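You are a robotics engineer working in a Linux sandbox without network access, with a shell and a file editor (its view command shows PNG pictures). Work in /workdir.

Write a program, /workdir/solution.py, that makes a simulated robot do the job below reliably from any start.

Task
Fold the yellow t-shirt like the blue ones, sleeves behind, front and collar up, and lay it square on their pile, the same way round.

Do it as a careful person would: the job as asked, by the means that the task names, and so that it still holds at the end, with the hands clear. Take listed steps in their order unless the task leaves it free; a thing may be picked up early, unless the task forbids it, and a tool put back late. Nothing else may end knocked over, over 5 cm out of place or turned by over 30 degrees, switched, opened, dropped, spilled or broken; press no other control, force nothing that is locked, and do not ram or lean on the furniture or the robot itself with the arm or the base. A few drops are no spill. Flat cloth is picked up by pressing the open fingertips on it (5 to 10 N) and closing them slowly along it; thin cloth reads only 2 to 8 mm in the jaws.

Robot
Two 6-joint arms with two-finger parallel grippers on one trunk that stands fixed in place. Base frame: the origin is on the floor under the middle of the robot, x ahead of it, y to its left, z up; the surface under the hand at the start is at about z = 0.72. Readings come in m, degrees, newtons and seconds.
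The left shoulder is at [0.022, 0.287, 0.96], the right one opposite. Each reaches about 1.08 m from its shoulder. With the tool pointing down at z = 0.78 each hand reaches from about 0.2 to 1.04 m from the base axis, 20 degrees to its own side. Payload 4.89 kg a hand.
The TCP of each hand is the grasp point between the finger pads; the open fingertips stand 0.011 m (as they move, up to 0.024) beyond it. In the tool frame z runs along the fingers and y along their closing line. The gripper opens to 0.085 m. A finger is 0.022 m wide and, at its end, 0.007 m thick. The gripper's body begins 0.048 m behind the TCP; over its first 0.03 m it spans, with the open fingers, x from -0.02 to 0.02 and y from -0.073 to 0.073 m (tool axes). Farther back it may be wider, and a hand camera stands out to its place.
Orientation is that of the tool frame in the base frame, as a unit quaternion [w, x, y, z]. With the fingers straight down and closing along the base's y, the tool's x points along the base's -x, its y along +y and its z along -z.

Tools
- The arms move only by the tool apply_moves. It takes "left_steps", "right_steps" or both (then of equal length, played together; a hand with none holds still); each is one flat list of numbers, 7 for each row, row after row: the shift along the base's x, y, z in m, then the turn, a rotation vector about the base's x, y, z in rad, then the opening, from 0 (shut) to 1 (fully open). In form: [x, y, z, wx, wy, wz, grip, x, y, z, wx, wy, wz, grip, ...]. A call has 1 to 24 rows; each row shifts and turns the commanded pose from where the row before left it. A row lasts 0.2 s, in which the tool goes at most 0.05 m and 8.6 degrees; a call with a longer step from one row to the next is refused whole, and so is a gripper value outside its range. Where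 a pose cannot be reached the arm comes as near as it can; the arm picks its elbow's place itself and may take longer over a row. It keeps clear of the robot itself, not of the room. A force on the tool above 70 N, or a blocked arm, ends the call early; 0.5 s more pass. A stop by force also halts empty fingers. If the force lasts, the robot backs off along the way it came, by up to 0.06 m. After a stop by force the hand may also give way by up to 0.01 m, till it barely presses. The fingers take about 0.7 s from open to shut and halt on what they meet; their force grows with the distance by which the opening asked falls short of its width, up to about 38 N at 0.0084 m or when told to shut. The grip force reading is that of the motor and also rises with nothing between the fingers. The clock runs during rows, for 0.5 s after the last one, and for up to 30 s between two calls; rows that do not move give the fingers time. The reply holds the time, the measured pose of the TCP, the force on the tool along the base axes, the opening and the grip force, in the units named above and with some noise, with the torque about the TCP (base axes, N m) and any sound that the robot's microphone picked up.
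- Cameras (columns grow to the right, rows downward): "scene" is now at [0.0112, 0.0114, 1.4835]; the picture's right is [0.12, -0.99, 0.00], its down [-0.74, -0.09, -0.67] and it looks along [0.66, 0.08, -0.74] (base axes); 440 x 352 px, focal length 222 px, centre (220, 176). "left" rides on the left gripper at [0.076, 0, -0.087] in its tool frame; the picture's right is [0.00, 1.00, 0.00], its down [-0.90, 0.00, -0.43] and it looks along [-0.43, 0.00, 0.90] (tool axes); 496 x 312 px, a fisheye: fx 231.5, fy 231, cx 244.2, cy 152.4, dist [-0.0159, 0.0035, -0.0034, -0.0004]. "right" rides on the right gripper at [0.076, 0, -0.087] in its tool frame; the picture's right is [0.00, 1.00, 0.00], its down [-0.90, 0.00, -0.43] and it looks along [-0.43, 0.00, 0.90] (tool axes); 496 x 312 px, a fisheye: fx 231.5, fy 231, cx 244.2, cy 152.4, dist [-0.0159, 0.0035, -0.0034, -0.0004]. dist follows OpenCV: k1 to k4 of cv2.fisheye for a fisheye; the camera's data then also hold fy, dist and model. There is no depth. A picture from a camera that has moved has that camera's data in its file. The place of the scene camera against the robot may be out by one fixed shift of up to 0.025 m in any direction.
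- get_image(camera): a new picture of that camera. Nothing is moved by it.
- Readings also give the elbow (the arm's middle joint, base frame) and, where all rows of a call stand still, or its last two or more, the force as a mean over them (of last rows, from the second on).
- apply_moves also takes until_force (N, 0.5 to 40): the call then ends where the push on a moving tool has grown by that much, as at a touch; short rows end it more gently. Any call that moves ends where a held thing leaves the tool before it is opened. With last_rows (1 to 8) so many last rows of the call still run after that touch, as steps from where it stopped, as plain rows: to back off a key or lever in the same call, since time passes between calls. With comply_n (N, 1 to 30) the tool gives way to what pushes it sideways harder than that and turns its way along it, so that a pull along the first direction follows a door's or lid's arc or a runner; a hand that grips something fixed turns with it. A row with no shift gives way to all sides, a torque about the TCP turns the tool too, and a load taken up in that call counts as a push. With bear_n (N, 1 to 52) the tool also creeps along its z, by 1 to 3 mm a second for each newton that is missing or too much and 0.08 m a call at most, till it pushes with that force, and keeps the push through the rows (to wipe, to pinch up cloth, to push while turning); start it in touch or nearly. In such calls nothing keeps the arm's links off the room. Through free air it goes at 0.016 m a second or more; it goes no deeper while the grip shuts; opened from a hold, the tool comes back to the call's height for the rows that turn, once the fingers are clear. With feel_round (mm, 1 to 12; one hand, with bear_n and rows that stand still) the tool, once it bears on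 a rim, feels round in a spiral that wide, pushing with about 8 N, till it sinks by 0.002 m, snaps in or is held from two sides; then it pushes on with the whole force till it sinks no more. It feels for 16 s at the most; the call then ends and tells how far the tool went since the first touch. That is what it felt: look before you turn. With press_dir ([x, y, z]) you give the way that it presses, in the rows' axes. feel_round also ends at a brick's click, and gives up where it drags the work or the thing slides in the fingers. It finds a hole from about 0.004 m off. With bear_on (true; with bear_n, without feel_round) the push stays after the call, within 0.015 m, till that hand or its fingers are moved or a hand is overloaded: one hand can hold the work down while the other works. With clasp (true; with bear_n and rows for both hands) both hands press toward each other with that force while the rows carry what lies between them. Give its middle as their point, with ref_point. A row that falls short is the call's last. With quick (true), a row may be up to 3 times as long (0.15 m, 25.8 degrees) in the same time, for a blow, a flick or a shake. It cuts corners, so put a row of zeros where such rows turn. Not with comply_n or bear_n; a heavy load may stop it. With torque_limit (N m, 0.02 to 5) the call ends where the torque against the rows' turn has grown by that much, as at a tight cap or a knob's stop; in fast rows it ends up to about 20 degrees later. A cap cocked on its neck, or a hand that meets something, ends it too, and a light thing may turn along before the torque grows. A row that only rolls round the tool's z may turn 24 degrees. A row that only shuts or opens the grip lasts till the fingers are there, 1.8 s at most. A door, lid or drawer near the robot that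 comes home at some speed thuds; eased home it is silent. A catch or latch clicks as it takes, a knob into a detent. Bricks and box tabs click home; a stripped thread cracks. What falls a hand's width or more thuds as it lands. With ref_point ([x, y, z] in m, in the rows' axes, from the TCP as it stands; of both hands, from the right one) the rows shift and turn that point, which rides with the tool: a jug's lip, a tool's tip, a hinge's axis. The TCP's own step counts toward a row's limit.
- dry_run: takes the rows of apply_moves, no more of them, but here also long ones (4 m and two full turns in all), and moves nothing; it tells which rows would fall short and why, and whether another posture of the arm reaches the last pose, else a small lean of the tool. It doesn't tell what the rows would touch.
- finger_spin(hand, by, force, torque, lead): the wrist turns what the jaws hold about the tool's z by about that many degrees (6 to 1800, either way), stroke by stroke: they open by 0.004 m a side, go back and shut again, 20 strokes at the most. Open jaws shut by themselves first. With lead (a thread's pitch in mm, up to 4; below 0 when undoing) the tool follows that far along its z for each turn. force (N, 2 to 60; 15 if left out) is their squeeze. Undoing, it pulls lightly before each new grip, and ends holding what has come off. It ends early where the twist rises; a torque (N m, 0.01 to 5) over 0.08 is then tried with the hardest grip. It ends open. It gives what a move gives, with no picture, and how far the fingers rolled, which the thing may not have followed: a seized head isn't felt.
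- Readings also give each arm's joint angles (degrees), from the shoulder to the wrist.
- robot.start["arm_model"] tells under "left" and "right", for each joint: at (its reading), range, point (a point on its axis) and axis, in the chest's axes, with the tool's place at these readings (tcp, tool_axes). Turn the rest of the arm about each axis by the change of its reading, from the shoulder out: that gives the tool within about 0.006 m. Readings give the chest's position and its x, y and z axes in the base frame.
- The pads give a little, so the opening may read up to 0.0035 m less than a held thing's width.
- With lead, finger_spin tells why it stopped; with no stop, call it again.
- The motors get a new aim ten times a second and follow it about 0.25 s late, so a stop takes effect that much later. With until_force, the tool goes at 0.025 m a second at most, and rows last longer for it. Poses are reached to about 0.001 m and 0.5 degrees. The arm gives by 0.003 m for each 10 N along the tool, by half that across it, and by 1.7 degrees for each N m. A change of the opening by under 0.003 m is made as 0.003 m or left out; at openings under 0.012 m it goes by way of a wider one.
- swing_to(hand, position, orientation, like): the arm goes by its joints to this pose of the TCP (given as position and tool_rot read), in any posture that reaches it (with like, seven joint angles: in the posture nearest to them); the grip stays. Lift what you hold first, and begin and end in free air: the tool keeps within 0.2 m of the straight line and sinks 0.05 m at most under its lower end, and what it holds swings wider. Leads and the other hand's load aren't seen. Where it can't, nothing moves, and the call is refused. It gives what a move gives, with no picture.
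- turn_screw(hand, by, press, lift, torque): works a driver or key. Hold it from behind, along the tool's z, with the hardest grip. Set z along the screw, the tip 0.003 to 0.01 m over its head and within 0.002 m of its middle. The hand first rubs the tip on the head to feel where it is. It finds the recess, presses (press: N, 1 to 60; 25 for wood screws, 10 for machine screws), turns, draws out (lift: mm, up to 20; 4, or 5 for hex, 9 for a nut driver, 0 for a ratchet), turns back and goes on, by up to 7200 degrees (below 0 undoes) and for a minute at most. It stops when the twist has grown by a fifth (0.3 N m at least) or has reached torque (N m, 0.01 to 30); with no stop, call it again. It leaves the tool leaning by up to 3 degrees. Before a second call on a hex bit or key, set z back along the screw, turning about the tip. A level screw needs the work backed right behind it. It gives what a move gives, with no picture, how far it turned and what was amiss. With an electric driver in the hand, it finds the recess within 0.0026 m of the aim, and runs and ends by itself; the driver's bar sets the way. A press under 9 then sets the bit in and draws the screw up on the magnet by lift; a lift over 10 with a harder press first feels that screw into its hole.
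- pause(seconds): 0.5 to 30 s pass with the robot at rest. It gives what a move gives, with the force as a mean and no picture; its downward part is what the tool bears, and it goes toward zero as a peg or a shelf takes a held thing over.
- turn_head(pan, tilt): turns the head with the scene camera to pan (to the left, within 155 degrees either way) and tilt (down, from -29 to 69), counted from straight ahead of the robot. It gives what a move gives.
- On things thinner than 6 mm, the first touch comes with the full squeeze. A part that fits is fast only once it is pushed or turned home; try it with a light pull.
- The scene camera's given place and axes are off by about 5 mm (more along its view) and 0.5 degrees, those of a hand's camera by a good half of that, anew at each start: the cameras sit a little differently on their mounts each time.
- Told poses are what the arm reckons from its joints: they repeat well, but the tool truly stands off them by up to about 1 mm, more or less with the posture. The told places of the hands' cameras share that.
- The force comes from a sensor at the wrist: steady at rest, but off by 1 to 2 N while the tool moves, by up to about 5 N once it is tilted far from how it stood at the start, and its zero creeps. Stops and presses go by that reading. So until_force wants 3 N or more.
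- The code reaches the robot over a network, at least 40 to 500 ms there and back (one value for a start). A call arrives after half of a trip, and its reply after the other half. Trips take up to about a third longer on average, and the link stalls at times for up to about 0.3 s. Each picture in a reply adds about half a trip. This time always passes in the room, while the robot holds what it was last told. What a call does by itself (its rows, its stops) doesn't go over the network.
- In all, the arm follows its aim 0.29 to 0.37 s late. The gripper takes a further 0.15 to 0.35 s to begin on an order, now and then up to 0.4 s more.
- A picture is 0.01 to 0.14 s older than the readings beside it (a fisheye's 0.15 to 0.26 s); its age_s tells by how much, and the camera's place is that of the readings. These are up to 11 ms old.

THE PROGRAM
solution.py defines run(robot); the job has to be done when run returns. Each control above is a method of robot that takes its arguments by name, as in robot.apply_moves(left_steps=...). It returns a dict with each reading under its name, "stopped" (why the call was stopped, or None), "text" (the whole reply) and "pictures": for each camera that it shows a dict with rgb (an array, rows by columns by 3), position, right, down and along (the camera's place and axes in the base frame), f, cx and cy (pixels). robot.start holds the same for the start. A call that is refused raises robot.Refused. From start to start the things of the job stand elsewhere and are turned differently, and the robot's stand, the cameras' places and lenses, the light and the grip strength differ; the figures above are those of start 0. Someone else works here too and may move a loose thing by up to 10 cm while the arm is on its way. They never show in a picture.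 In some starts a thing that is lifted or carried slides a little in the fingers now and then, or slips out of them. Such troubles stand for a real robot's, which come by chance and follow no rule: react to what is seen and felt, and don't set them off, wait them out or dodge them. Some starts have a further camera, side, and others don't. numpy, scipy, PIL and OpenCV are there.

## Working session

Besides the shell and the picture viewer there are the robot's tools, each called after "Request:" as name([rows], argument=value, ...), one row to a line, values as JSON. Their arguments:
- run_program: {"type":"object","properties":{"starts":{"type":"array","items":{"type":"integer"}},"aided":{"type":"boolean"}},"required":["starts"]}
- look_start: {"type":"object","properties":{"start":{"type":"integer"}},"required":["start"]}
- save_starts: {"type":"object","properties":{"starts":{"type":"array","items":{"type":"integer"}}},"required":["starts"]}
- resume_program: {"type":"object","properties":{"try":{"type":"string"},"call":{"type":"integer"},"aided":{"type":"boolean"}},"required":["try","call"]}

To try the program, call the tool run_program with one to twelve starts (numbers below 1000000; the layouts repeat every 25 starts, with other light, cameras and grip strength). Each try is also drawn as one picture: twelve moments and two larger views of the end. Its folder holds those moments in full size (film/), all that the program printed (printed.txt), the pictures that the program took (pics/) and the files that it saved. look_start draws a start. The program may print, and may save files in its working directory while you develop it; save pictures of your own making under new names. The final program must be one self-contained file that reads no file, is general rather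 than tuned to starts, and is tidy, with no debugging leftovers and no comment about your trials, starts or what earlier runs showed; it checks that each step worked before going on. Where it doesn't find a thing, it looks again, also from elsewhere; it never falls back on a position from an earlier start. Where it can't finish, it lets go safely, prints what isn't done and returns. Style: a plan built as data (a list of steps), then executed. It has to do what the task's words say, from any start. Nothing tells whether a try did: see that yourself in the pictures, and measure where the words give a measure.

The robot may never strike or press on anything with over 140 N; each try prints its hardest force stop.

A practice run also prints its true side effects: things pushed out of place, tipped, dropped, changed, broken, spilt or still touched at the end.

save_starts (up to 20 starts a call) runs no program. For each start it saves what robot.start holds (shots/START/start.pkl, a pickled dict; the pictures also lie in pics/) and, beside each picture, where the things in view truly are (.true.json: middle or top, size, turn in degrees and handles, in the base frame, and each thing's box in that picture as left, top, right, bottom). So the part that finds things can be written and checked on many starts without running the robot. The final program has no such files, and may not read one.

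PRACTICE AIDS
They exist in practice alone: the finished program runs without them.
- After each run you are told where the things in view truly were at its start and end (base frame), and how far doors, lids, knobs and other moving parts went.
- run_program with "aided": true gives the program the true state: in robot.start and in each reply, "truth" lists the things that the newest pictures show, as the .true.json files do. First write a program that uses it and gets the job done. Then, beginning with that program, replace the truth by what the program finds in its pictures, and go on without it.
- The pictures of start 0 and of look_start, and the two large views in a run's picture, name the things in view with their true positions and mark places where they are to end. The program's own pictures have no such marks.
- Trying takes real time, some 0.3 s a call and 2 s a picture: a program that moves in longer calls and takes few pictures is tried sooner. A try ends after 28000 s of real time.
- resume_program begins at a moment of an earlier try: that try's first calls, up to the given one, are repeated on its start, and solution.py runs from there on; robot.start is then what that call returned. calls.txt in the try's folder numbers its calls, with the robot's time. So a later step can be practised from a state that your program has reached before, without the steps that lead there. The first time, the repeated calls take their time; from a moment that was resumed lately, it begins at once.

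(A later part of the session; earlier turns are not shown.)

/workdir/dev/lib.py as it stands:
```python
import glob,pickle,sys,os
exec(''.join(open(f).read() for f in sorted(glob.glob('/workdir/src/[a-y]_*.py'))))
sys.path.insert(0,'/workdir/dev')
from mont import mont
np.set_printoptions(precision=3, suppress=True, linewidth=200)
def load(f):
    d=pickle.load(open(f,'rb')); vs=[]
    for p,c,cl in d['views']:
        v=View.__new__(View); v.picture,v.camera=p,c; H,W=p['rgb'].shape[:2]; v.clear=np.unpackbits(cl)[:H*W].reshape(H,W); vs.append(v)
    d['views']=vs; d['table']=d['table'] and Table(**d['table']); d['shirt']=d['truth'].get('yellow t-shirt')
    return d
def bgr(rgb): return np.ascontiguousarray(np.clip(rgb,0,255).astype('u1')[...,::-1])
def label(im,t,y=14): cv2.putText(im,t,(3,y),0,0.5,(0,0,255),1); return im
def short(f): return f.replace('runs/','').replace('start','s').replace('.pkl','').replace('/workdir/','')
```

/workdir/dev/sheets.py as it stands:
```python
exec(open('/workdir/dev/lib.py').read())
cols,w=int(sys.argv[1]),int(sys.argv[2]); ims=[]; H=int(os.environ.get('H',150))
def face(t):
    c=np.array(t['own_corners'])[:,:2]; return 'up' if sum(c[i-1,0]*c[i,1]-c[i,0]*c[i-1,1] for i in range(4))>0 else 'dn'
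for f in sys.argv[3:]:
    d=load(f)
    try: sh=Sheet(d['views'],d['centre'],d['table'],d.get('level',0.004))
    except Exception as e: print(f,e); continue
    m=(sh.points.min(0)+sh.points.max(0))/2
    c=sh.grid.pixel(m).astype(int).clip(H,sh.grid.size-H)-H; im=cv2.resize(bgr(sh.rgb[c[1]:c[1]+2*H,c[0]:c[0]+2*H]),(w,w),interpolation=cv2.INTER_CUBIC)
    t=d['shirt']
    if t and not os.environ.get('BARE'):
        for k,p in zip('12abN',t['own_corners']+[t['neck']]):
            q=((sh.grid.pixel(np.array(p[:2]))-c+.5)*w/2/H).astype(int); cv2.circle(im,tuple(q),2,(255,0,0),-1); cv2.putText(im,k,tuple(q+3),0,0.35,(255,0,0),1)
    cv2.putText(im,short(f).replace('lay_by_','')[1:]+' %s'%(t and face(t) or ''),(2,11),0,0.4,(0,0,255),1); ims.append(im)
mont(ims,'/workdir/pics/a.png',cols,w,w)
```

View /workdir/pics/a.png

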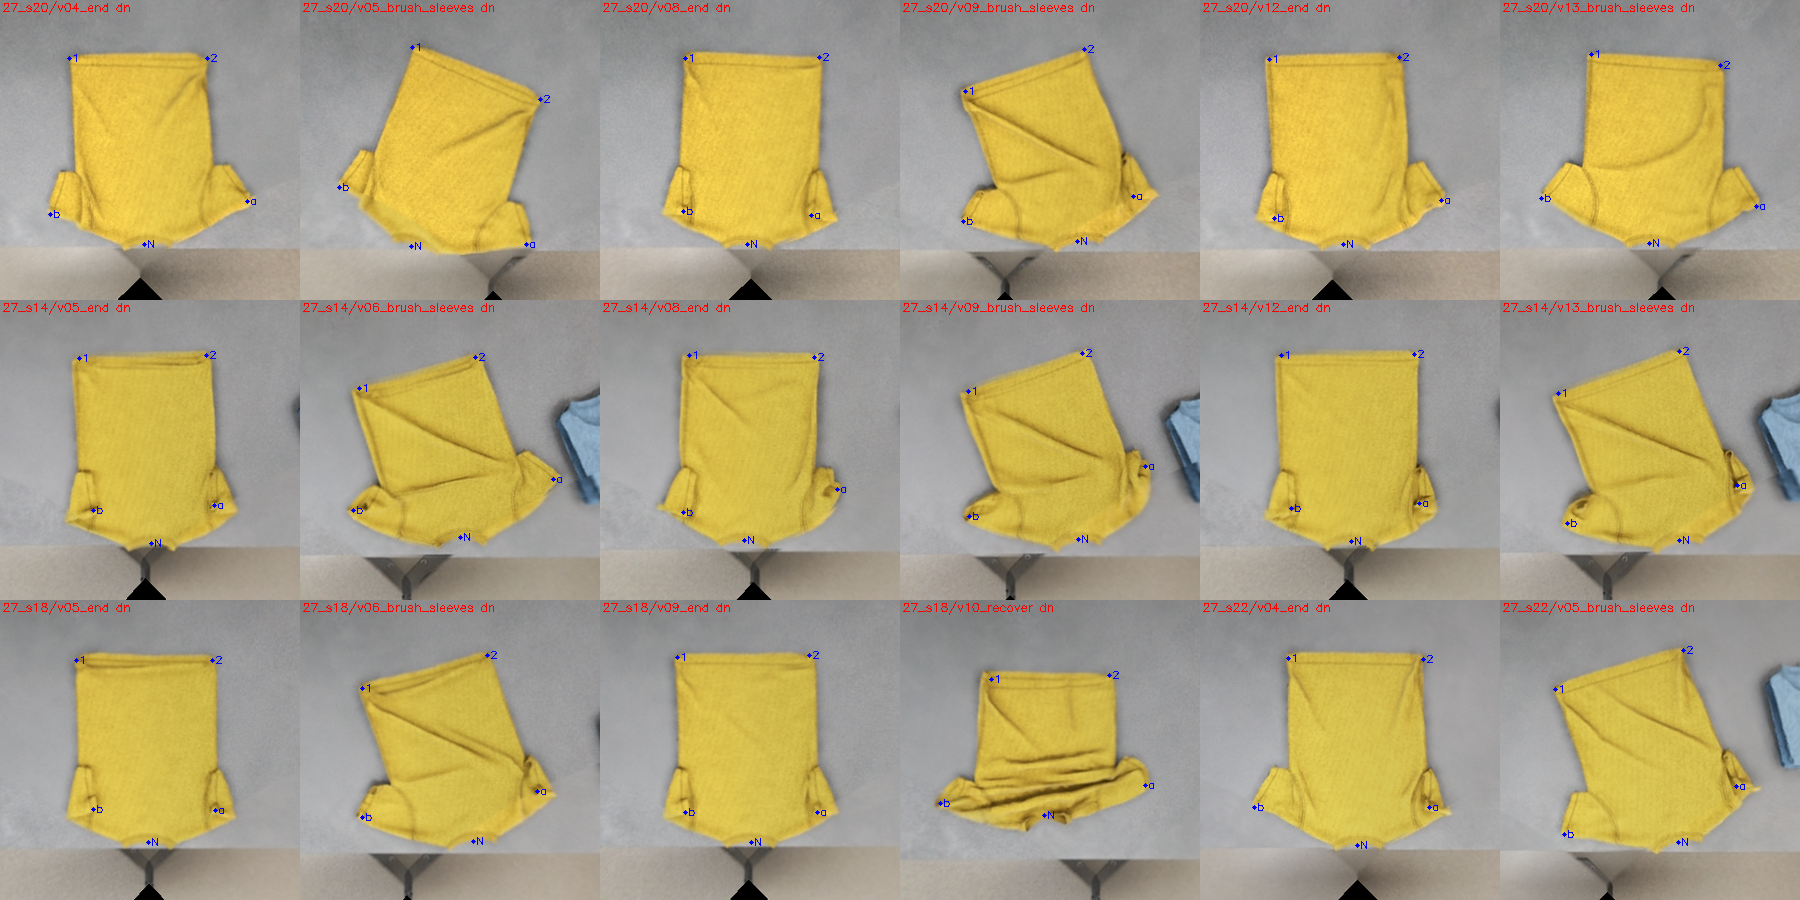

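```bash
cd /workdir && rm -f pics/a.png; R=runs/027_start; ls ${R}{1,2,15,17}/v*pkl | sed 's/runs.027_//' | tr '\n' ' '; H=150 python3 dev/sheets.py 8 230 $(for s in 15 17 2; do ls ${R}$s/v*pkl | grep -B2 -A12 -m1 fold_side | head -8; done) $(ls ${R}1/v*pkl | grep -B1 fold_side | grep -v '^--' | head -8)
```

```text
start1/v01_lay_by_far_tips.pkl start1/v02_lay_by_far_tips.pkl start1/v03_lay_by_far_tips.pkl start1/v04_lay_by_end.pkl start1/v05_fold_side.pkl start1/v06_recover.pkl start1/v07_lay_by_far_tips.pkl start1/v08_lay_by_far_tips.pkl start1/v09_lay_by_end.pkl start1/v10_lay_by_end.pkl start1/v11_brush_sleeves.pkl start1/v12_fold_side.pkl start1/v13_recover.pkl start15/v01_lay_by_far_tips.pkl start15/v02_lay_by_far_tips.pkl start15/v03_lay_by_far_tips.pkl start15/v04_lay_by_end.pkl start15/v05_fold_side.pkl start15/v06_fold_side.pkl start15/v07_fold_hem.pkl start15/v08_turn_over.pkl start15/v09_line_up.pkl start15/v10_check_stack.pkl start17/v01_lay_by_far_tips.pkl start17/v02_lay_by_far_tips.pkl start17/v03_lay_by_far_tips.pkl start17/v04_lay_by_end.pkl start17/v05_fold_side.pkl start17/v06_fold_side.pkl start17/v07_fold_hem.pkl start17/v08_turn_over.pkl start17/v09_recover.pkl start17/v10_lay_by_far_tips.pkl start17/v11_lay_by_far_tips.pkl start17/v12_lay_by_far_tips.pkl start2/v01_lay_by_far_tips.pkl start2/v02_lay_by_far_tips.pkl start2/v03_lay_by_far_tips.pkl start2/v04_lay_by_end.pkl start2/v05_lay_by_end.pkl start2/v06_brush_sleeves.pkl start2/v07_recover.pkl start2/v08_fold_side.pkl start2/v09_fold_side.pkl start2/v10_fold_side.pkl start2/v11_fold_hem.pkl start2/v12_turn_over.pkl start2/v13_line_up.pkl start2/v14_line_up.pkl 
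```

View /workdir/pics/a.png

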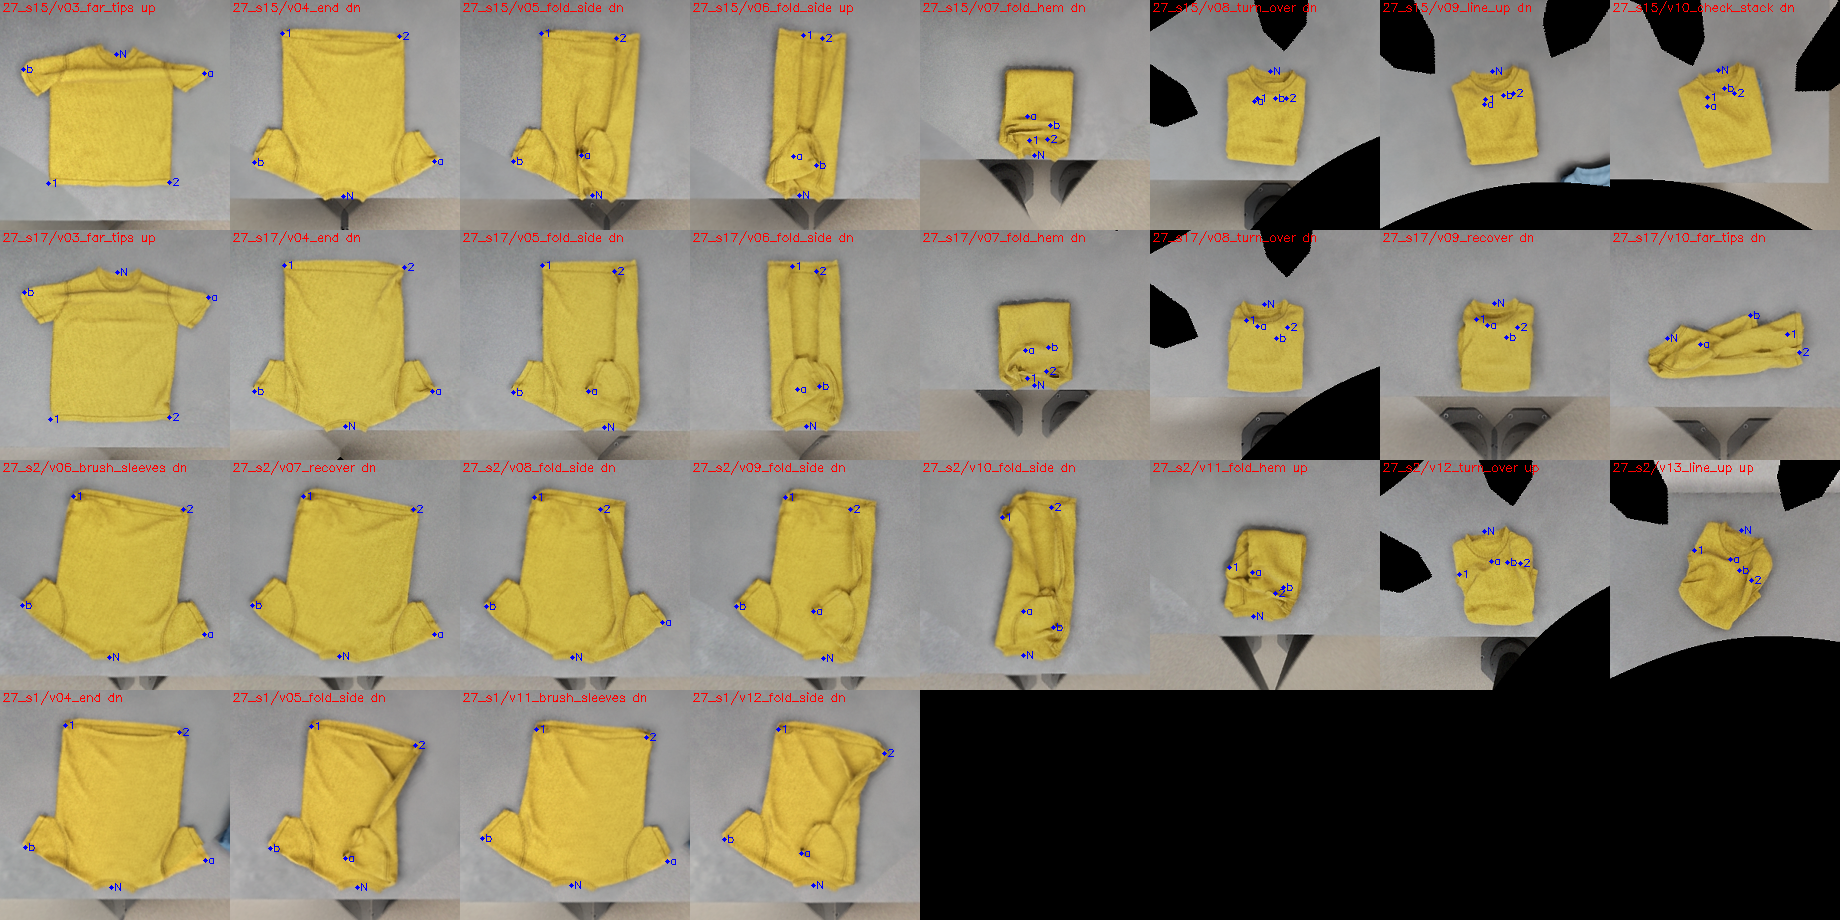

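```bash
cd /workdir && for d in runs/02[3-7]_*; do f=$(ls $d/v*_turn_over.pkl 2>/dev/null | head -1); [ -z "$f" ] && continue; p=$(ls $d/v*pkl | grep -B1 -m1 fold_side | head -1); echo $p $f $(grep -m1 "SAVE.*turn_over" $d/log.txt | grep -o "top_z': [0-9.]*"); done > /tmp/l.txt; cat /tmp/l.txt; rm -f pics/a.png; H=150 BARE=1 python3 dev/sheets.py 8 230 $(awk '{print $1,$2}' /tmp/l.txt)
```

```text
runs/024_start0/v10_turn_over.pkl top_z': 0.761
runs/024_start1/v10_turn_over.pkl top_z': 0.759
runs/024_start10/v11_turn_over.pkl top_z': 0.761
runs/024_start14/v11_turn_over.pkl top_z': 0.767
runs/024_start2/v12_turn_over.pkl top_z': 0.76
runs/024_start3/v10_turn_over.pkl top_z': 0.766
runs/024_start4/v13_turn_over.pkl top_z': 0.765
runs/024_start5/v10_turn_over.pkl top_z': 0.758
runs/024_start6/v10_turn_over.pkl top_z': 0.758
runs/024_start8/v08_turn_over.pkl top_z': 0.76
runs/026_start3/v01_experiment.pkl runs/026_start3/v05_turn_over.pkl top_z': 0.757
runs/027_start15/v04_lay_by_end.pkl runs/027_start15/v08_turn_over.pkl top_z': 0.754
runs/027_start17/v04_lay_by_end.pkl runs/027_start17/v08_turn_over.pkl top_z': 0.762
runs/027_start2/v07_recover.pkl runs/027_start2/v12_turn_over.pkl top_z': 0.766Traceback (most recent call last):
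  File "/workdir/dev/sheets.py", line 6, in <module>
    d=load(f)
  File "<string>", line 7, in load
FileNotFoundError: [Errno 2] No such file or directory: "top_z':"
```

View /workdir/pics/a.png

```text
The path /workdir/pics/a.png does not exist. Please provide a valid path.
```

```bash
cd /workdir && ls runs/024_start14/*.pkl | sed 's/.*\///' | tr '\n' ' '; for d in runs/02[3-7]_*; do f=$(ls $d/v*_turn_over.pkl 2>/dev/null | head -1); [ -z "$f" ] && continue; p=$(ls $d/v*pkl | grep -B20 -m1 turn_over| grep -E "lay_by|experi|recov" | tail -1); echo $p $f; done > /tmp/l.txt; rm -f pics/a.png; H=140 BARE=1 python3 dev/sheets.py 8 230 $(cat /tmp/l.txt)
```

```text
pile7.pkl v01_lay_by_far_tips.pkl v02_lay_by_far_tips.pkl v03_lay_by_far_tips.pkl v04_lay_by_end.pkl v05_lay_by_end.pkl v06_fold_flap.pkl v07_fold_flap.pkl v08_fold_flap.pkl v09_fold_flap.pkl v10_fold_hem.pkl v11_turn_over.pkl v12_line_up.pkl v13_check_stack.pkl v14_refind_shirt.pkl v15_lay_by_far_tips.pkl v16_lay_by_far_tips.pkl v17_lay_by_far_tips.pkl v18_lay_by_end.pkl 
```

View /workdir/pics/a.png

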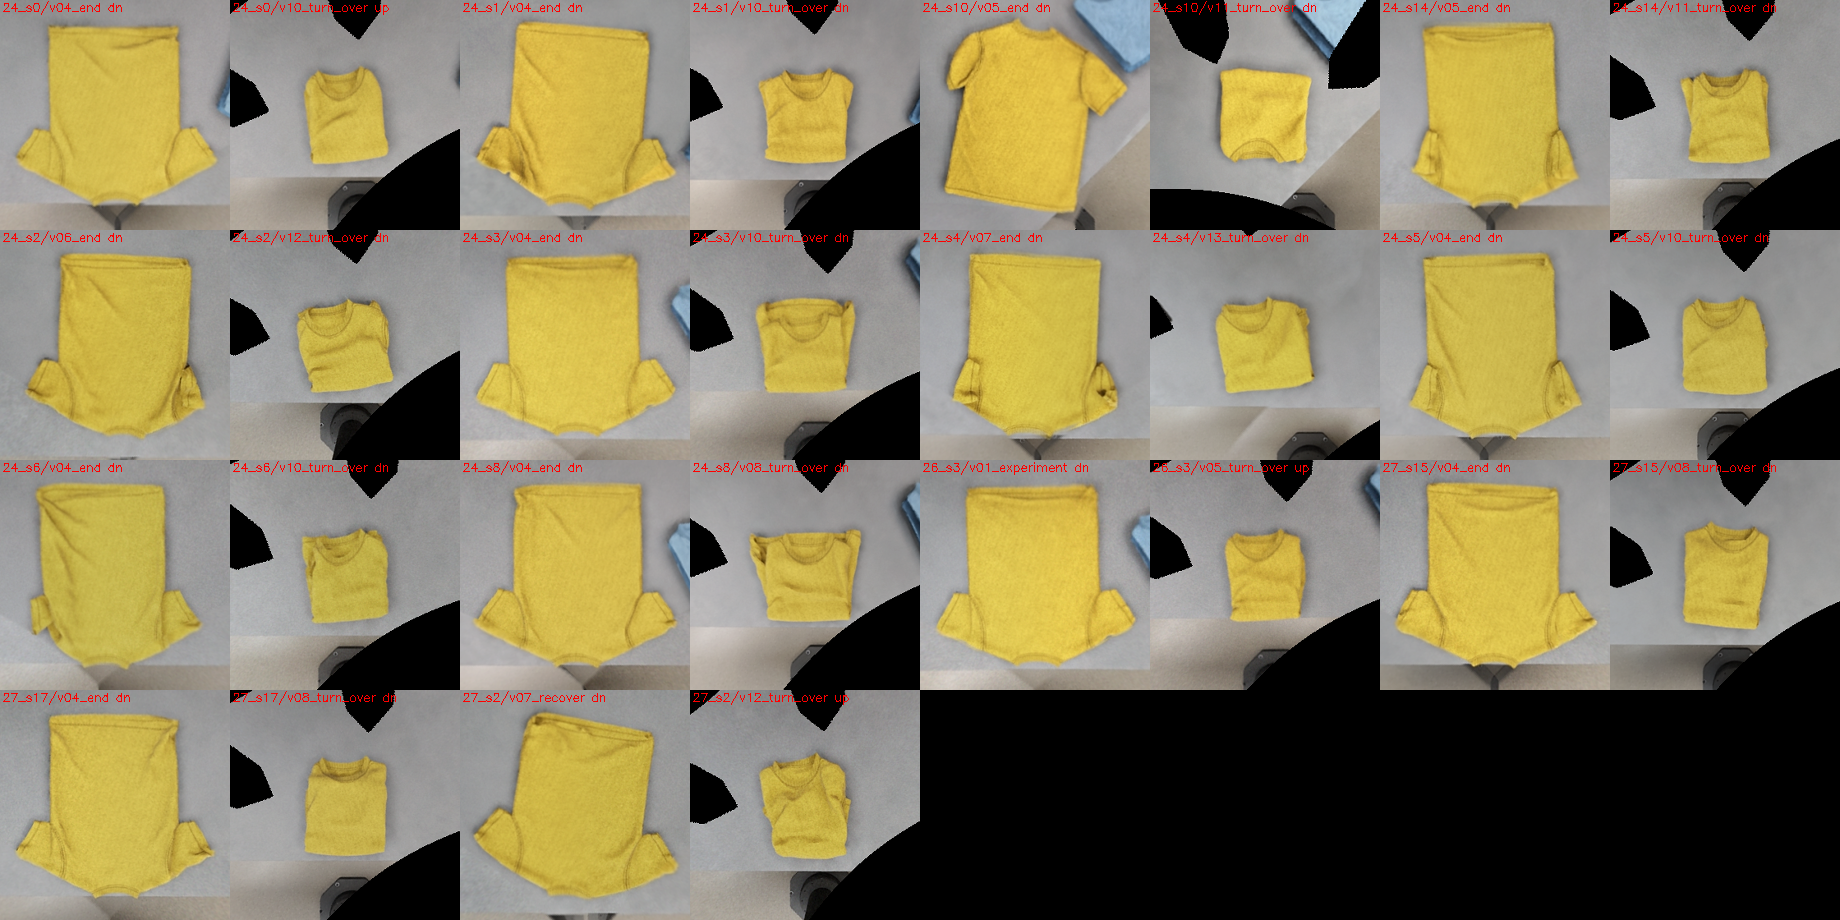

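```bash
cd /workdir && cat dev/t_final.py; python3 dev/t_final.py runs/02[3-7]_*/v*check_stack.pkl; grep -A8 "SAVE.*turn_over" runs/027_start17/log.txt | cut -c1-250; grep -A40 "> .*line_up" runs/027_start15/log.txt | cut -c1-230 | grep -v " pic "
```

```text
exec(open('/workdir/dev/lib.py').read())
for f in sys.argv[1:]:
    d=load(f); t=d['truth']; top=max((v for k,v in t.items() if k.startswith('pile')),key=lambda v:v['centre'][2]); P=Frame(np.array(top['centre'][:2]),heading(np.radians(top['yaw']+90)))
    m=Box(**d['pile']); sh=Sheet(d['views'],d['centre'],d['table'],d['level']); b=fit_box(sh.grid,sh.mask,m.ahead); y=d['shirt']
    L=lambda p:np.round(np.array(P.local(np.array(p[:2])))*1000).astype(int); x,yy=P.local(sh.outline)
    print(short(f)[:9],'pile',L(m.origin),'%.1f'%np.degrees(wrap(bearing(m.ahead)-bearing(P.ahead))),'%.3f %.3f h%.3f'%(m.width,m.length,m.height),'| box',L(b.origin),'%.1f'%np.degrees(wrap(bearing(b.ahead)-bearing(P.ahead))),'%.3f %.3f'%(b.width,b.length),'ext x',np.round([x.min()*1e3,x.max()*1e3]),'y',np.round([yy.min()*1e3,yy.max()*1e3]),'| true mid',L(y['centre']),'neck',L(y['neck']),'hem',*[(*L(c),round(c[2]*1e3-762)) for c in y['own_corners'][:2]],'top',round(y['top_z']*1e3-762))
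024_s0/v1 pile [1 4] -0.6 0.178 0.212 h0.036 | box [ 7 -3] 5.3 0.192 0.213 ext x [-93. 109.] y [-125.  105.] | true mid [12 11] neck [  10 -103] hem (np.int64(93), np.int64(-105), -1) (np.int64(-11), np.int64(-91), 10) top 33
024_s14/v pile [0 6] 0.1 0.180 0.213 h0.039 | box [20  0] 6.3 0.189 0.207 ext x [-86. 144.] y [-121.  109.] | true mid [24 10] neck [ 30 -99] hem (np.int64(144), np.int64(-85), -25) (np.int64(-13), np.int64(-110), 7) top 38
024_s5/v1 pile [0 4] -0.8 0.182 0.215 h0.033 | box [11 -2] 1.8 0.204 0.215 ext x [-94. 115.] y [-122.  109.] | true mid [16 11] neck [  14 -104] hem (np.int64(111), np.int64(-102), -17) (np.int64(-54), np.int64(-69), 3) top 32
024_s6/v1 pile [ 0 10] 0.2 0.178 0.213 h0.036 | box [ 5 -4] 1.2 0.203 0.212 ext x [-103.  117.] y [-120.  105.] | true mid [16  8] neck [  2 -93] hem (np.int64(76), np.int64(-115), 11) (np.int64(-12), np.int64(-112), 14) top 37
027_s15/v pile [2 9] -1.5 0.180 0.212 h0.036 | box [16  4] 5.8 0.194 0.239 ext x [-83. 126.] y [-128.  124.] | true mid [18 12] neck [  17 -120] hem (np.int64(57), np.int64(-55), 5) (np.int64(-15), np.int64(-54), 8) top 31
SAVE 8 turn_over call 72 {'top_z': 0.762, 'own_corners': [[0.732, 0.041, 0.728], [0.712, -0.066, 0.729], [0.716, 0.011, 0.736], [0.684, -0.038, 0.726]], 'lies_open': 0.29, 'neck': [0.774, -0.006, 0.722]}
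  area 0.041 hidden 0
  PACKET B([ 0.66 -0.01],0.5,0.189x0.224,h0.000)
< find M([ 0.78  -0.008],2,s0.43 colla0.86 back 0.38 front0.09 shoul0.81 shoul0.80)
< faults [its collar does not show in the middle]
SETBACK ('the shirt is not folded neatly: its collar does not show in the middle',) ['run:1833', 'run:1742', 'wrapped:1798', 'turn_over:1647', 'check_neat:1651']
PRINT Could not turn the shirt front up: the shirt is not folded neatly: its collar does not show in the middle.
  73 169.8 recover/check_pile/look/travel/travel l[0.54  0.42  1.085] F[-0.5  0.3  0.2] o84.8 r[ 0.839 -0.513  1.004] F[ 0.3  0.  -0.4] o85.2 
  74 pic right
> [73 170s] line_up 
  74 173.3 line_up/check_pile/look/travel/travel l[0.54  0.42  1.085] F[0.6 0.5 0.2] o85.1 r[ 0.677 -0.571  1.003] F[ 0.4 -1.4  0. ] o85.1 
PILE B([ 0.661 -0.567],8.5,0.180x0.212,h0.036) [('pile0.75', [0.671, -0.567, 0.751], 10.0), ('pile0.73', [0.67, -0.557, 0.73], 7.0)]
< plan_approach [B([ 0.973 -0.731],8.5,0.192x0.237,h0.000) 0.112]
< plan_approach [B([ 0.901 -0.305],8.5,0.192x0.237,h0.000) 0.100]
> [75 173s] slide right [0.647 0.008] [[[ 0.872 -0.277] 0.241] [[ 0.901 -0.305] 0.241]] 
  76 176.8 line_up/slide/travel/travel l[0.539 0.462 1.085] F[0.5 0.3 0.2] o85.1 r[0.647 0.009 0.761] F[ 0.  -0.1  0.5] o74.9 
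  77 178.6 line_up/slide r[0.647 0.007 0.747] F[0.  0.3 2.6] o75.2 stopped in row 2 (right hand): the force on the tool changed by as much as was asked; the 
  78 182.5 line_up/slide r[ 0.9   -0.304  0.747] F[-1.   0.5  2.5] o75.2 
  79 184.6 see_packet/see/look/travel/travel l[0.54  0.42  1.085] F[1.  0.6 0.3] o85.1 r[ 0.865 -0.31   1.015] F[-0.3  0.2  0. ] o84.8 
SAVE 9 line_up call 80 {'top_z': 0.753, 'own_corners': [[0.944, -0.27, 0.723], [0.959, -0.344, 0.726], [0.93, -0.267, 0.733], [0.953, -0.316, 0.721]], 'lies_open': 0.31, 'neck': [1.017, -0.289, 0.722]}
  area 0.043 hidden 0
  PACKET B([ 0.897 -0.303],8.7,0.191x0.233,h0.000)
> [80 185s] draw_onto_pile 
> [80 185s] pinch {right:Grip(edge=[ 0.804 -0.406] inward=[0.67  0.742] bite=0.045 rake=0.120 top=0.030 outside=0.012 turn=-0.048 force=4.500)} 
  81 187.3 draw_onto_pile/pinch/squeeze/travel/travel l[0.54  0.42  1.085] F[0.6 0.6 0.1] o85.1 r[ 0.814 -0.395  0.773] F[-0.2  0.7  0.4] o57.3 
  82 189.8 draw_onto_pile/pinch/squeeze r[ 0.814 -0.395  0.745] F[-0.7  0.5  2.7] o57.6 stopped in row 2 (right hand): the force on the tool changed by as much as was asked; the 
  83 191.6 draw_onto_pile/pinch/squeeze r[ 0.832 -0.376  0.751] F[-2.9 -2.4 13.9] o7.7 
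  84 196.2 _run_code/draw_onto_pile r[ 0.596 -0.643  0.792] F[ 2.9  5.  11.1] o7.7 
> [84 196s] check_stack 
  85 199.1 see_packet/see/look/travel/travel l[0.54  0.42  1.085] F[0.1 0.7 0. ] o85.1 r[ 0.671 -0.57   1.036] F[ 0.  -1.4 -0.3] o85.1 
SAVE 10 check_stack call 86 {'top_z': 0.793, 'own_corners': [[0.714, -0.501, 0.767], [0.726, -0.572, 0.77], [0.692, -0.501, 0.776], [0.738, -0.545, 0.763]], 'lies_open': 0.32, 'neck': [0.785, -0.529, 0.763]}
  area 0.045 hidden 0
  PACKET B([ 0.663 -0.552],15.8,0.194x0.239,h0.000)
< find M([ 0.791 -0.532],11,s0.63 colla0.75 back 0.86 front0.62 shoul0.85 shoul0.95)
< faults []
SETBACK ('the shirt does not lie square on the pile',) ['<module>:74', 'run:1833', 'run:1742', 'wrapped:1798', 'check_stack:1704']
PRINT Could not see that it lies square: the shirt does not lie square on the pile.
  87 201.1 recover/check_pile/look/travel/travel l[0.54  0.419 1.085] F[0.8 0.5 0.2] o85.1 r[ 0.678 -0.57   1.003] F[ 0.1 -1.3  0.5] o85.1 
PILE None [('pile0.75', [0.67, -0.567, 0.751], 10.0), ('pile0.73', [0.67, -0.557, 0.73], 7.0)]
  89 202.7 _run_code/recover/check_pile/find_pile/scan 
  91 204.8 _run_code/recover/check_pile/find_pile/scan 
  93 207.4 _run_code/recover/check_pile/find_pile/scan 
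  95 210.5 _run_code/recover/check_pile/find_pile/scan 
```

View /workdir/pics/a.png

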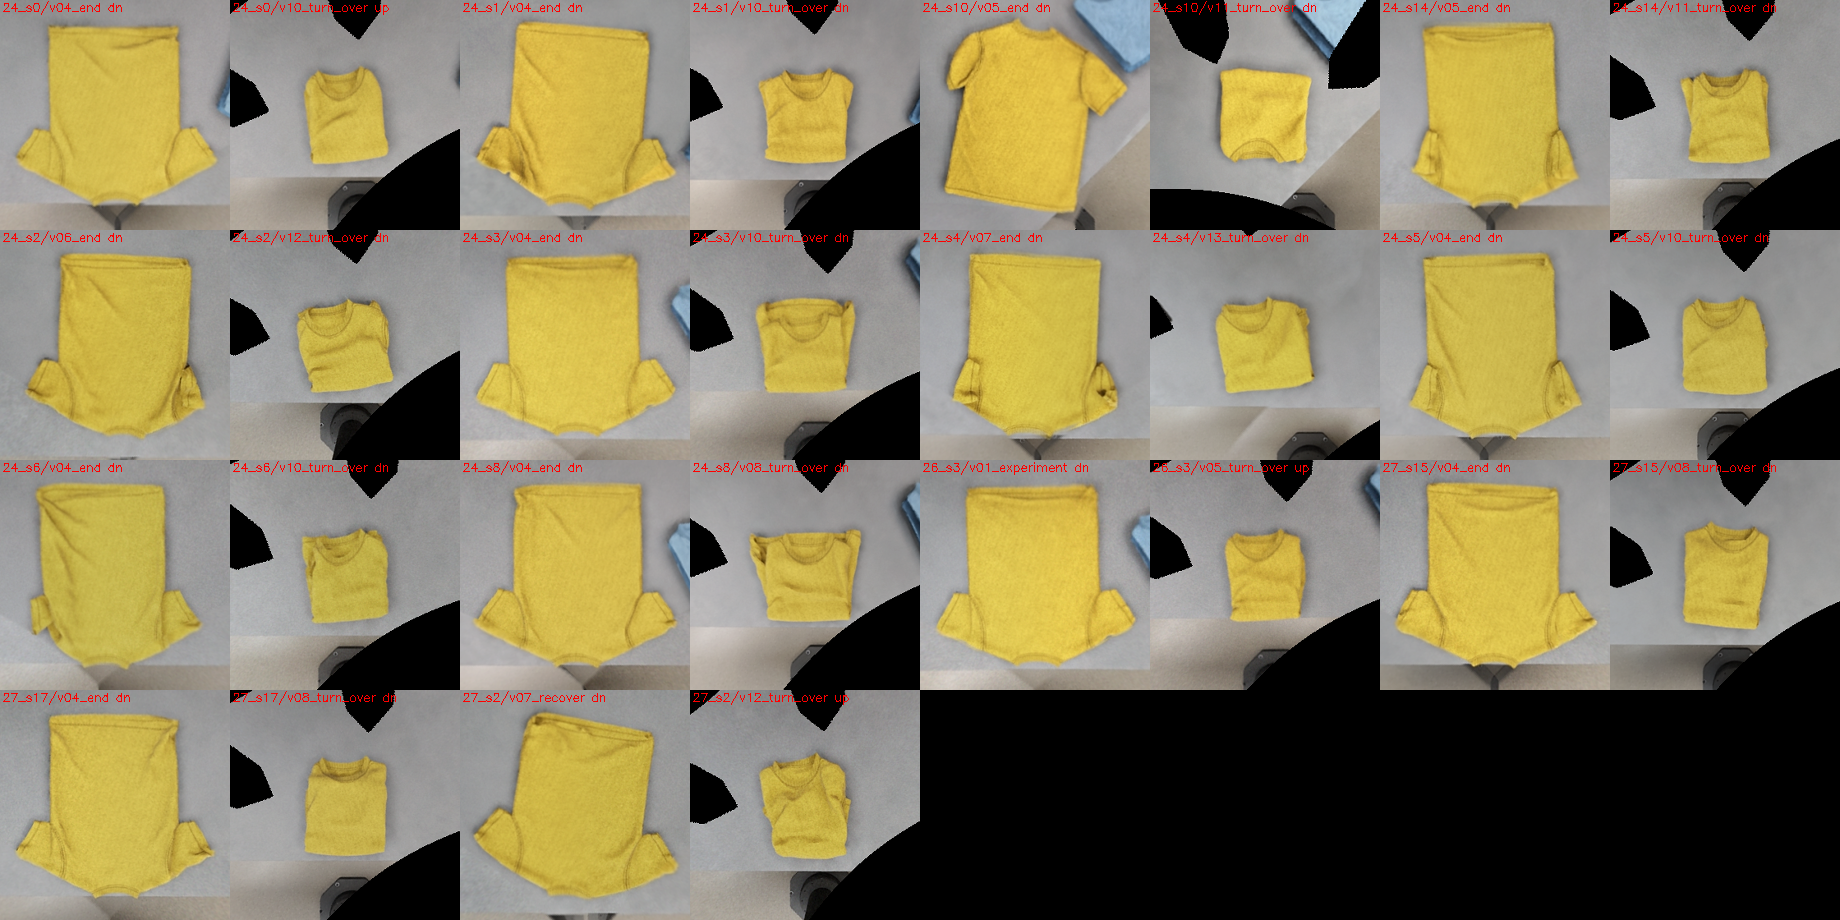

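```bash
cd /workdir && rm -f pics/a.png; R=runs/027_start; H=85 BARE=1 python3 dev/sheets.py 5 360 ${R}17/v06* ${R}17/v07* ${R}17/v08* ${R}17/v09* ${R}2/v12* ${R}15/v06* ${R}15/v07* ${R}15/v08* ${R}15/v09* ${R}15/v10*; ls ${R}15/film
```

```text
00_0s.png
01_17s.png
02_50s.png
03_71s.png
04_93s.png
05_119s.png
06_143s.png
07_182s.png
08_205s.png
09_214s.png
10_227s.png
11_237s.png
```

View /workdir/pics/a.png

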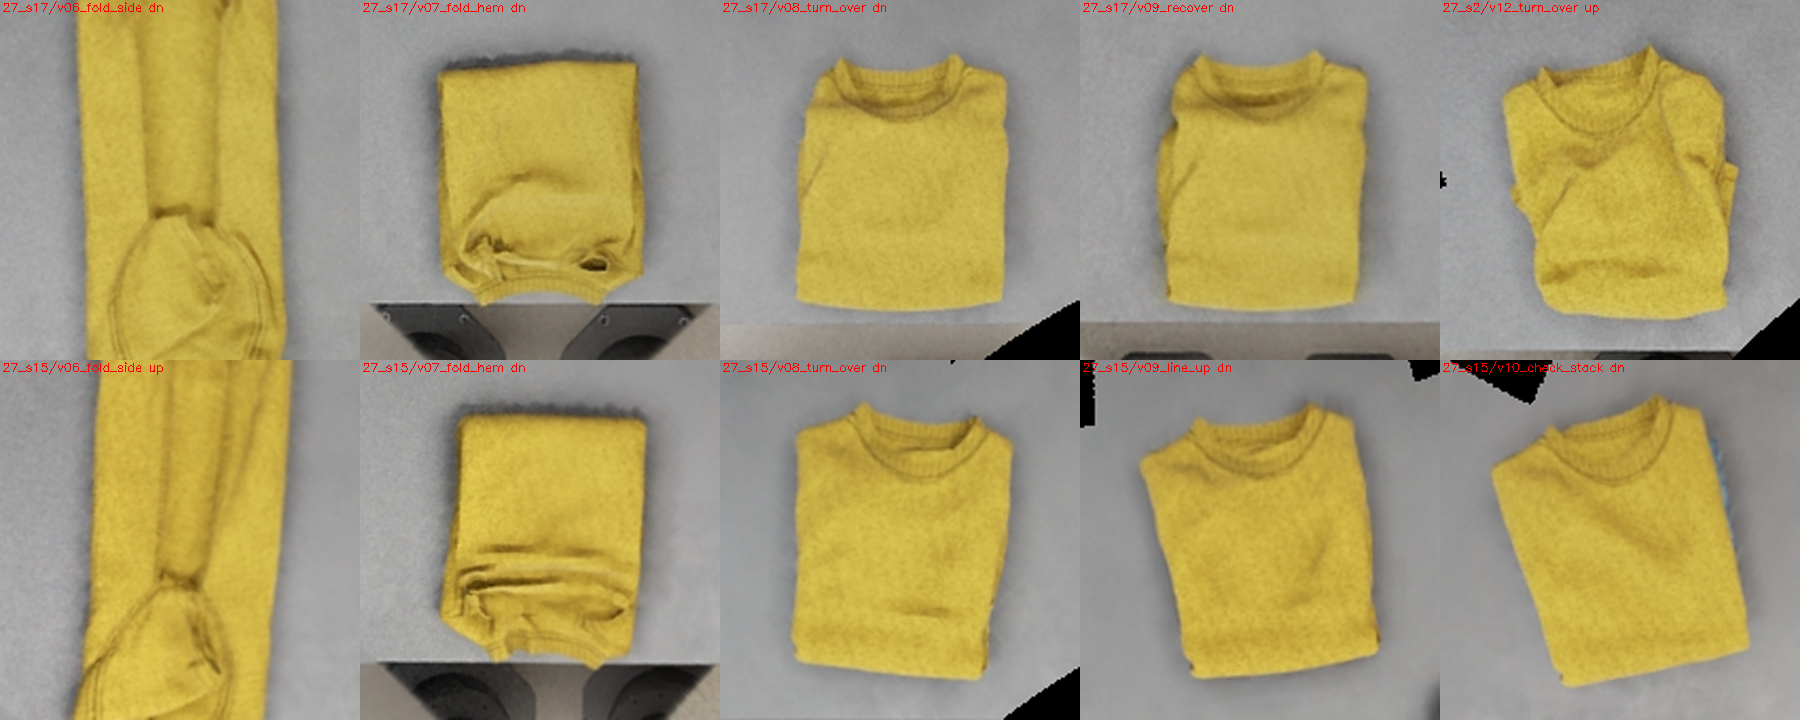

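View /workdir/runs/027_start15/film.png

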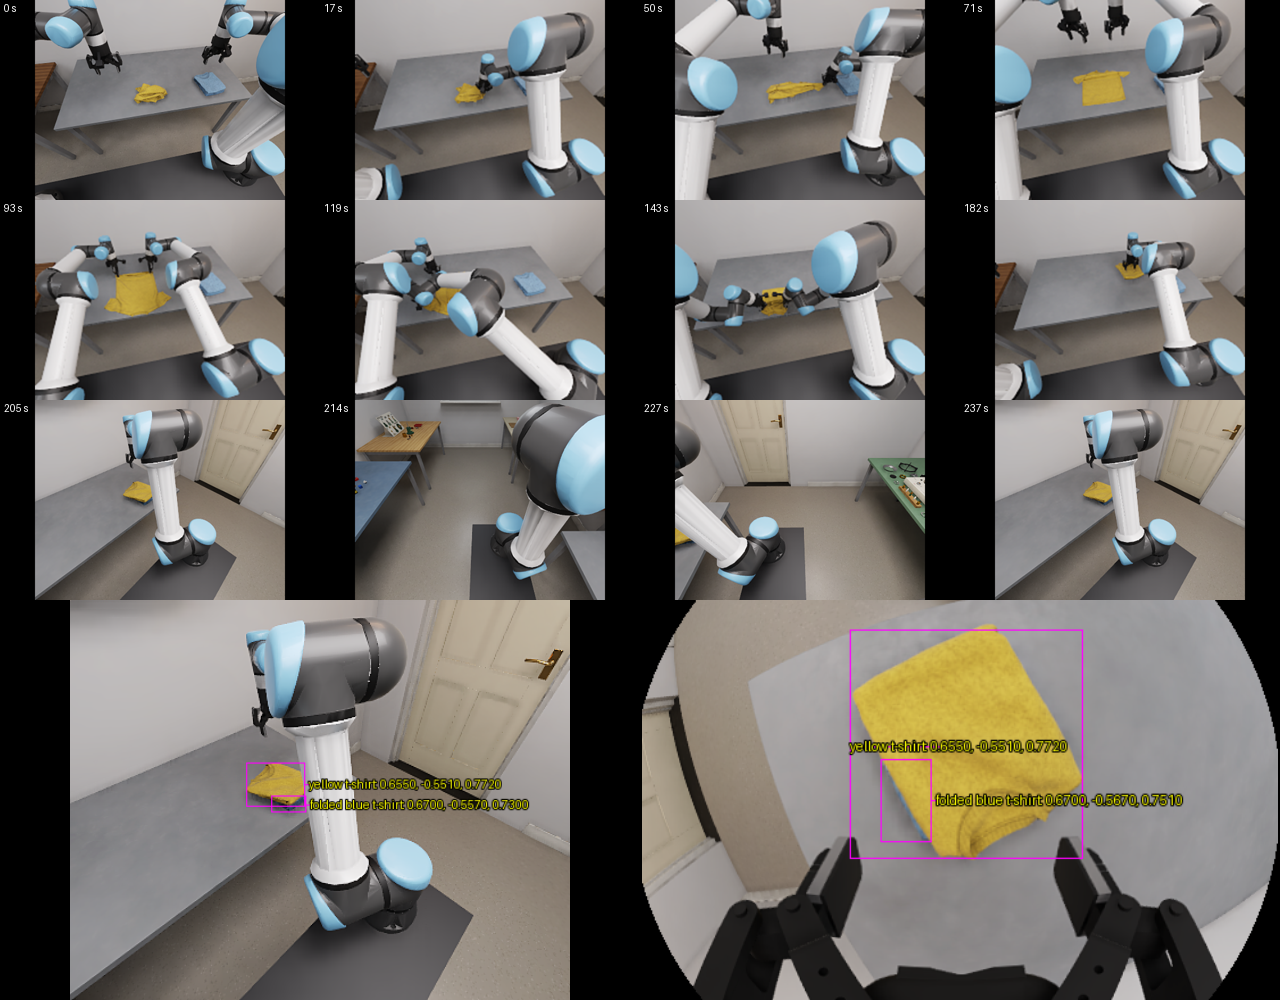

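```bash
cd /workdir && rm -f pics/a.png; R=runs/027_start; H=200 python3 dev/sheets.py 8 230 $(for s in 7 9 10 11; do ls ${R}$s/v*pkl | tail -n +3 | head -8; done); grep -hE "^< (find_table|flat_shirt F)|^> .*(brush_sl|lay_by)" ${R}{7,9,10}/log.txt | cut -c1-110; for s in 7 9 10; do grep -m1 PILE ${R}$s/log.txt; done
```

```text
< find_table Table(inward=[0.709 0.705] near=0.427 far=1.192 right=-0.850 left=0.560)
> [7 9s] lay_by_far_tips 
> [31 69s] lay_by_end {left:Grip(edge=[0.488 0.471] inward=[0.996 0.087] bite=0.030 rake=0.070 top=0.015 outsi
< flat_shirt F([0.442 0.407],147.3)
> [41 92s] lay_by_end {left:Grip(edge=[0.548 0.487] inward=[ 0.819 -0.574] bite=0.030 rake=0.070 top=0.015 out
< flat_shirt F([0.824 0.268],-21.4)
> [50 113s] brush_sleeves 
< flat_shirt F([0.772 0.143],-36.1)
> [59 128s] lay_by_end {left:Grip(edge=[0.508 0.5  ] inward=[ 0.808 -0.589] bite=0.030 rake=0.070 top=0.015 ou
< flat_shirt F([0.439 0.396],149.1)
> [68 149s] lay_by_end {left:Grip(edge=[0.537 0.483] inward=[ 0.866 -0.5  ] bite=0.030 rake=0.070 top=0.015 ou
< flat_shirt F([0.823 0.268],-18.1)
> [77 169s] brush_sleeves 
> [86 194s] lay_by_far_tips 
> [102 234s] lay_by_far_tips 
< find_table Table(inward=[ 0.706 -0.709] near=0.482 far=1.227 right=-0.801 left=0.599)
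> [7 12s] lay_by_far_tips 
> [32 86s] lay_by_end {left:Grip(edge=[ 0.839 -0.167] inward=[ 0.5   -0.866] bite=0.030 rake=0.070 top=0.015 o
> [41 113s] lay_by_end {left:Grip(edge=[ 0.827 -0.067] inward=[-0.906 -0.423] bite=0.030 rake=0.070 top=0.015 
< flat_shirt F([ 0.915 -0.158],26.9)
> [50 136s] brush_sleeves 
> [59 154s] lay_by_far_tips 
> [75 201s] lay_by_end {left:Grip(edge=[ 0.785 -0.144] inward=[ 0.766 -0.643] bite=0.030 rake=0.070 top=0.015 
< flat_shirt F([ 0.912 -0.152],28.3)
> [84 228s] brush_sleeves 
< find_table Table(inward=[0.709 0.705] near=0.477 far=1.247 right=-0.853 left=0.557)
> [7 10s] lay_by_far_tips 
> [31 78s] lay_by_end {left:Grip(edge=[0.476 0.477] inward=[0.966 0.259] bite=0.030 rake=0.070 top=0.015 outsi
< flat_shirt F([0.391 0.417],168.5)
> [41 106s] lay_by_end {left:Grip(edge=[0.453 0.533] inward=[ 0.985 -0.174] bite=0.030 rake=0.070 top=0.015 ou
< flat_shirt F([0.85  0.324],-12.2)
> [50 129s] brush_sleeves 
> [60 159s] lay_by_far_tips 
> [86 232s] lay_by_far_tips 
PILE B([0.894 0.132],59.3,0.188x0.217,h0.033) [('pile0.75', [0.9, 0.139, 0.751], 60.0), ('pile0.73', [0.892, 0.144, 0.73], 57.0)]
PILE B([ 0.145 -0.866],-59.7,0.180x0.214,h0.036) [('pile0.75', [0.148, -0.877, 0.751], -59.0), ('pile0.73', [0.147, -0.875, 0.73], -61.0)]
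PILE B([0.87  0.104],39.7,0.187x0.217,h0.039) [('pile0.75', [0.878, 0.107, 0.751], 41.0), ('pile0.73', [0.877, 0.105, 0.73], 38.0)]
```

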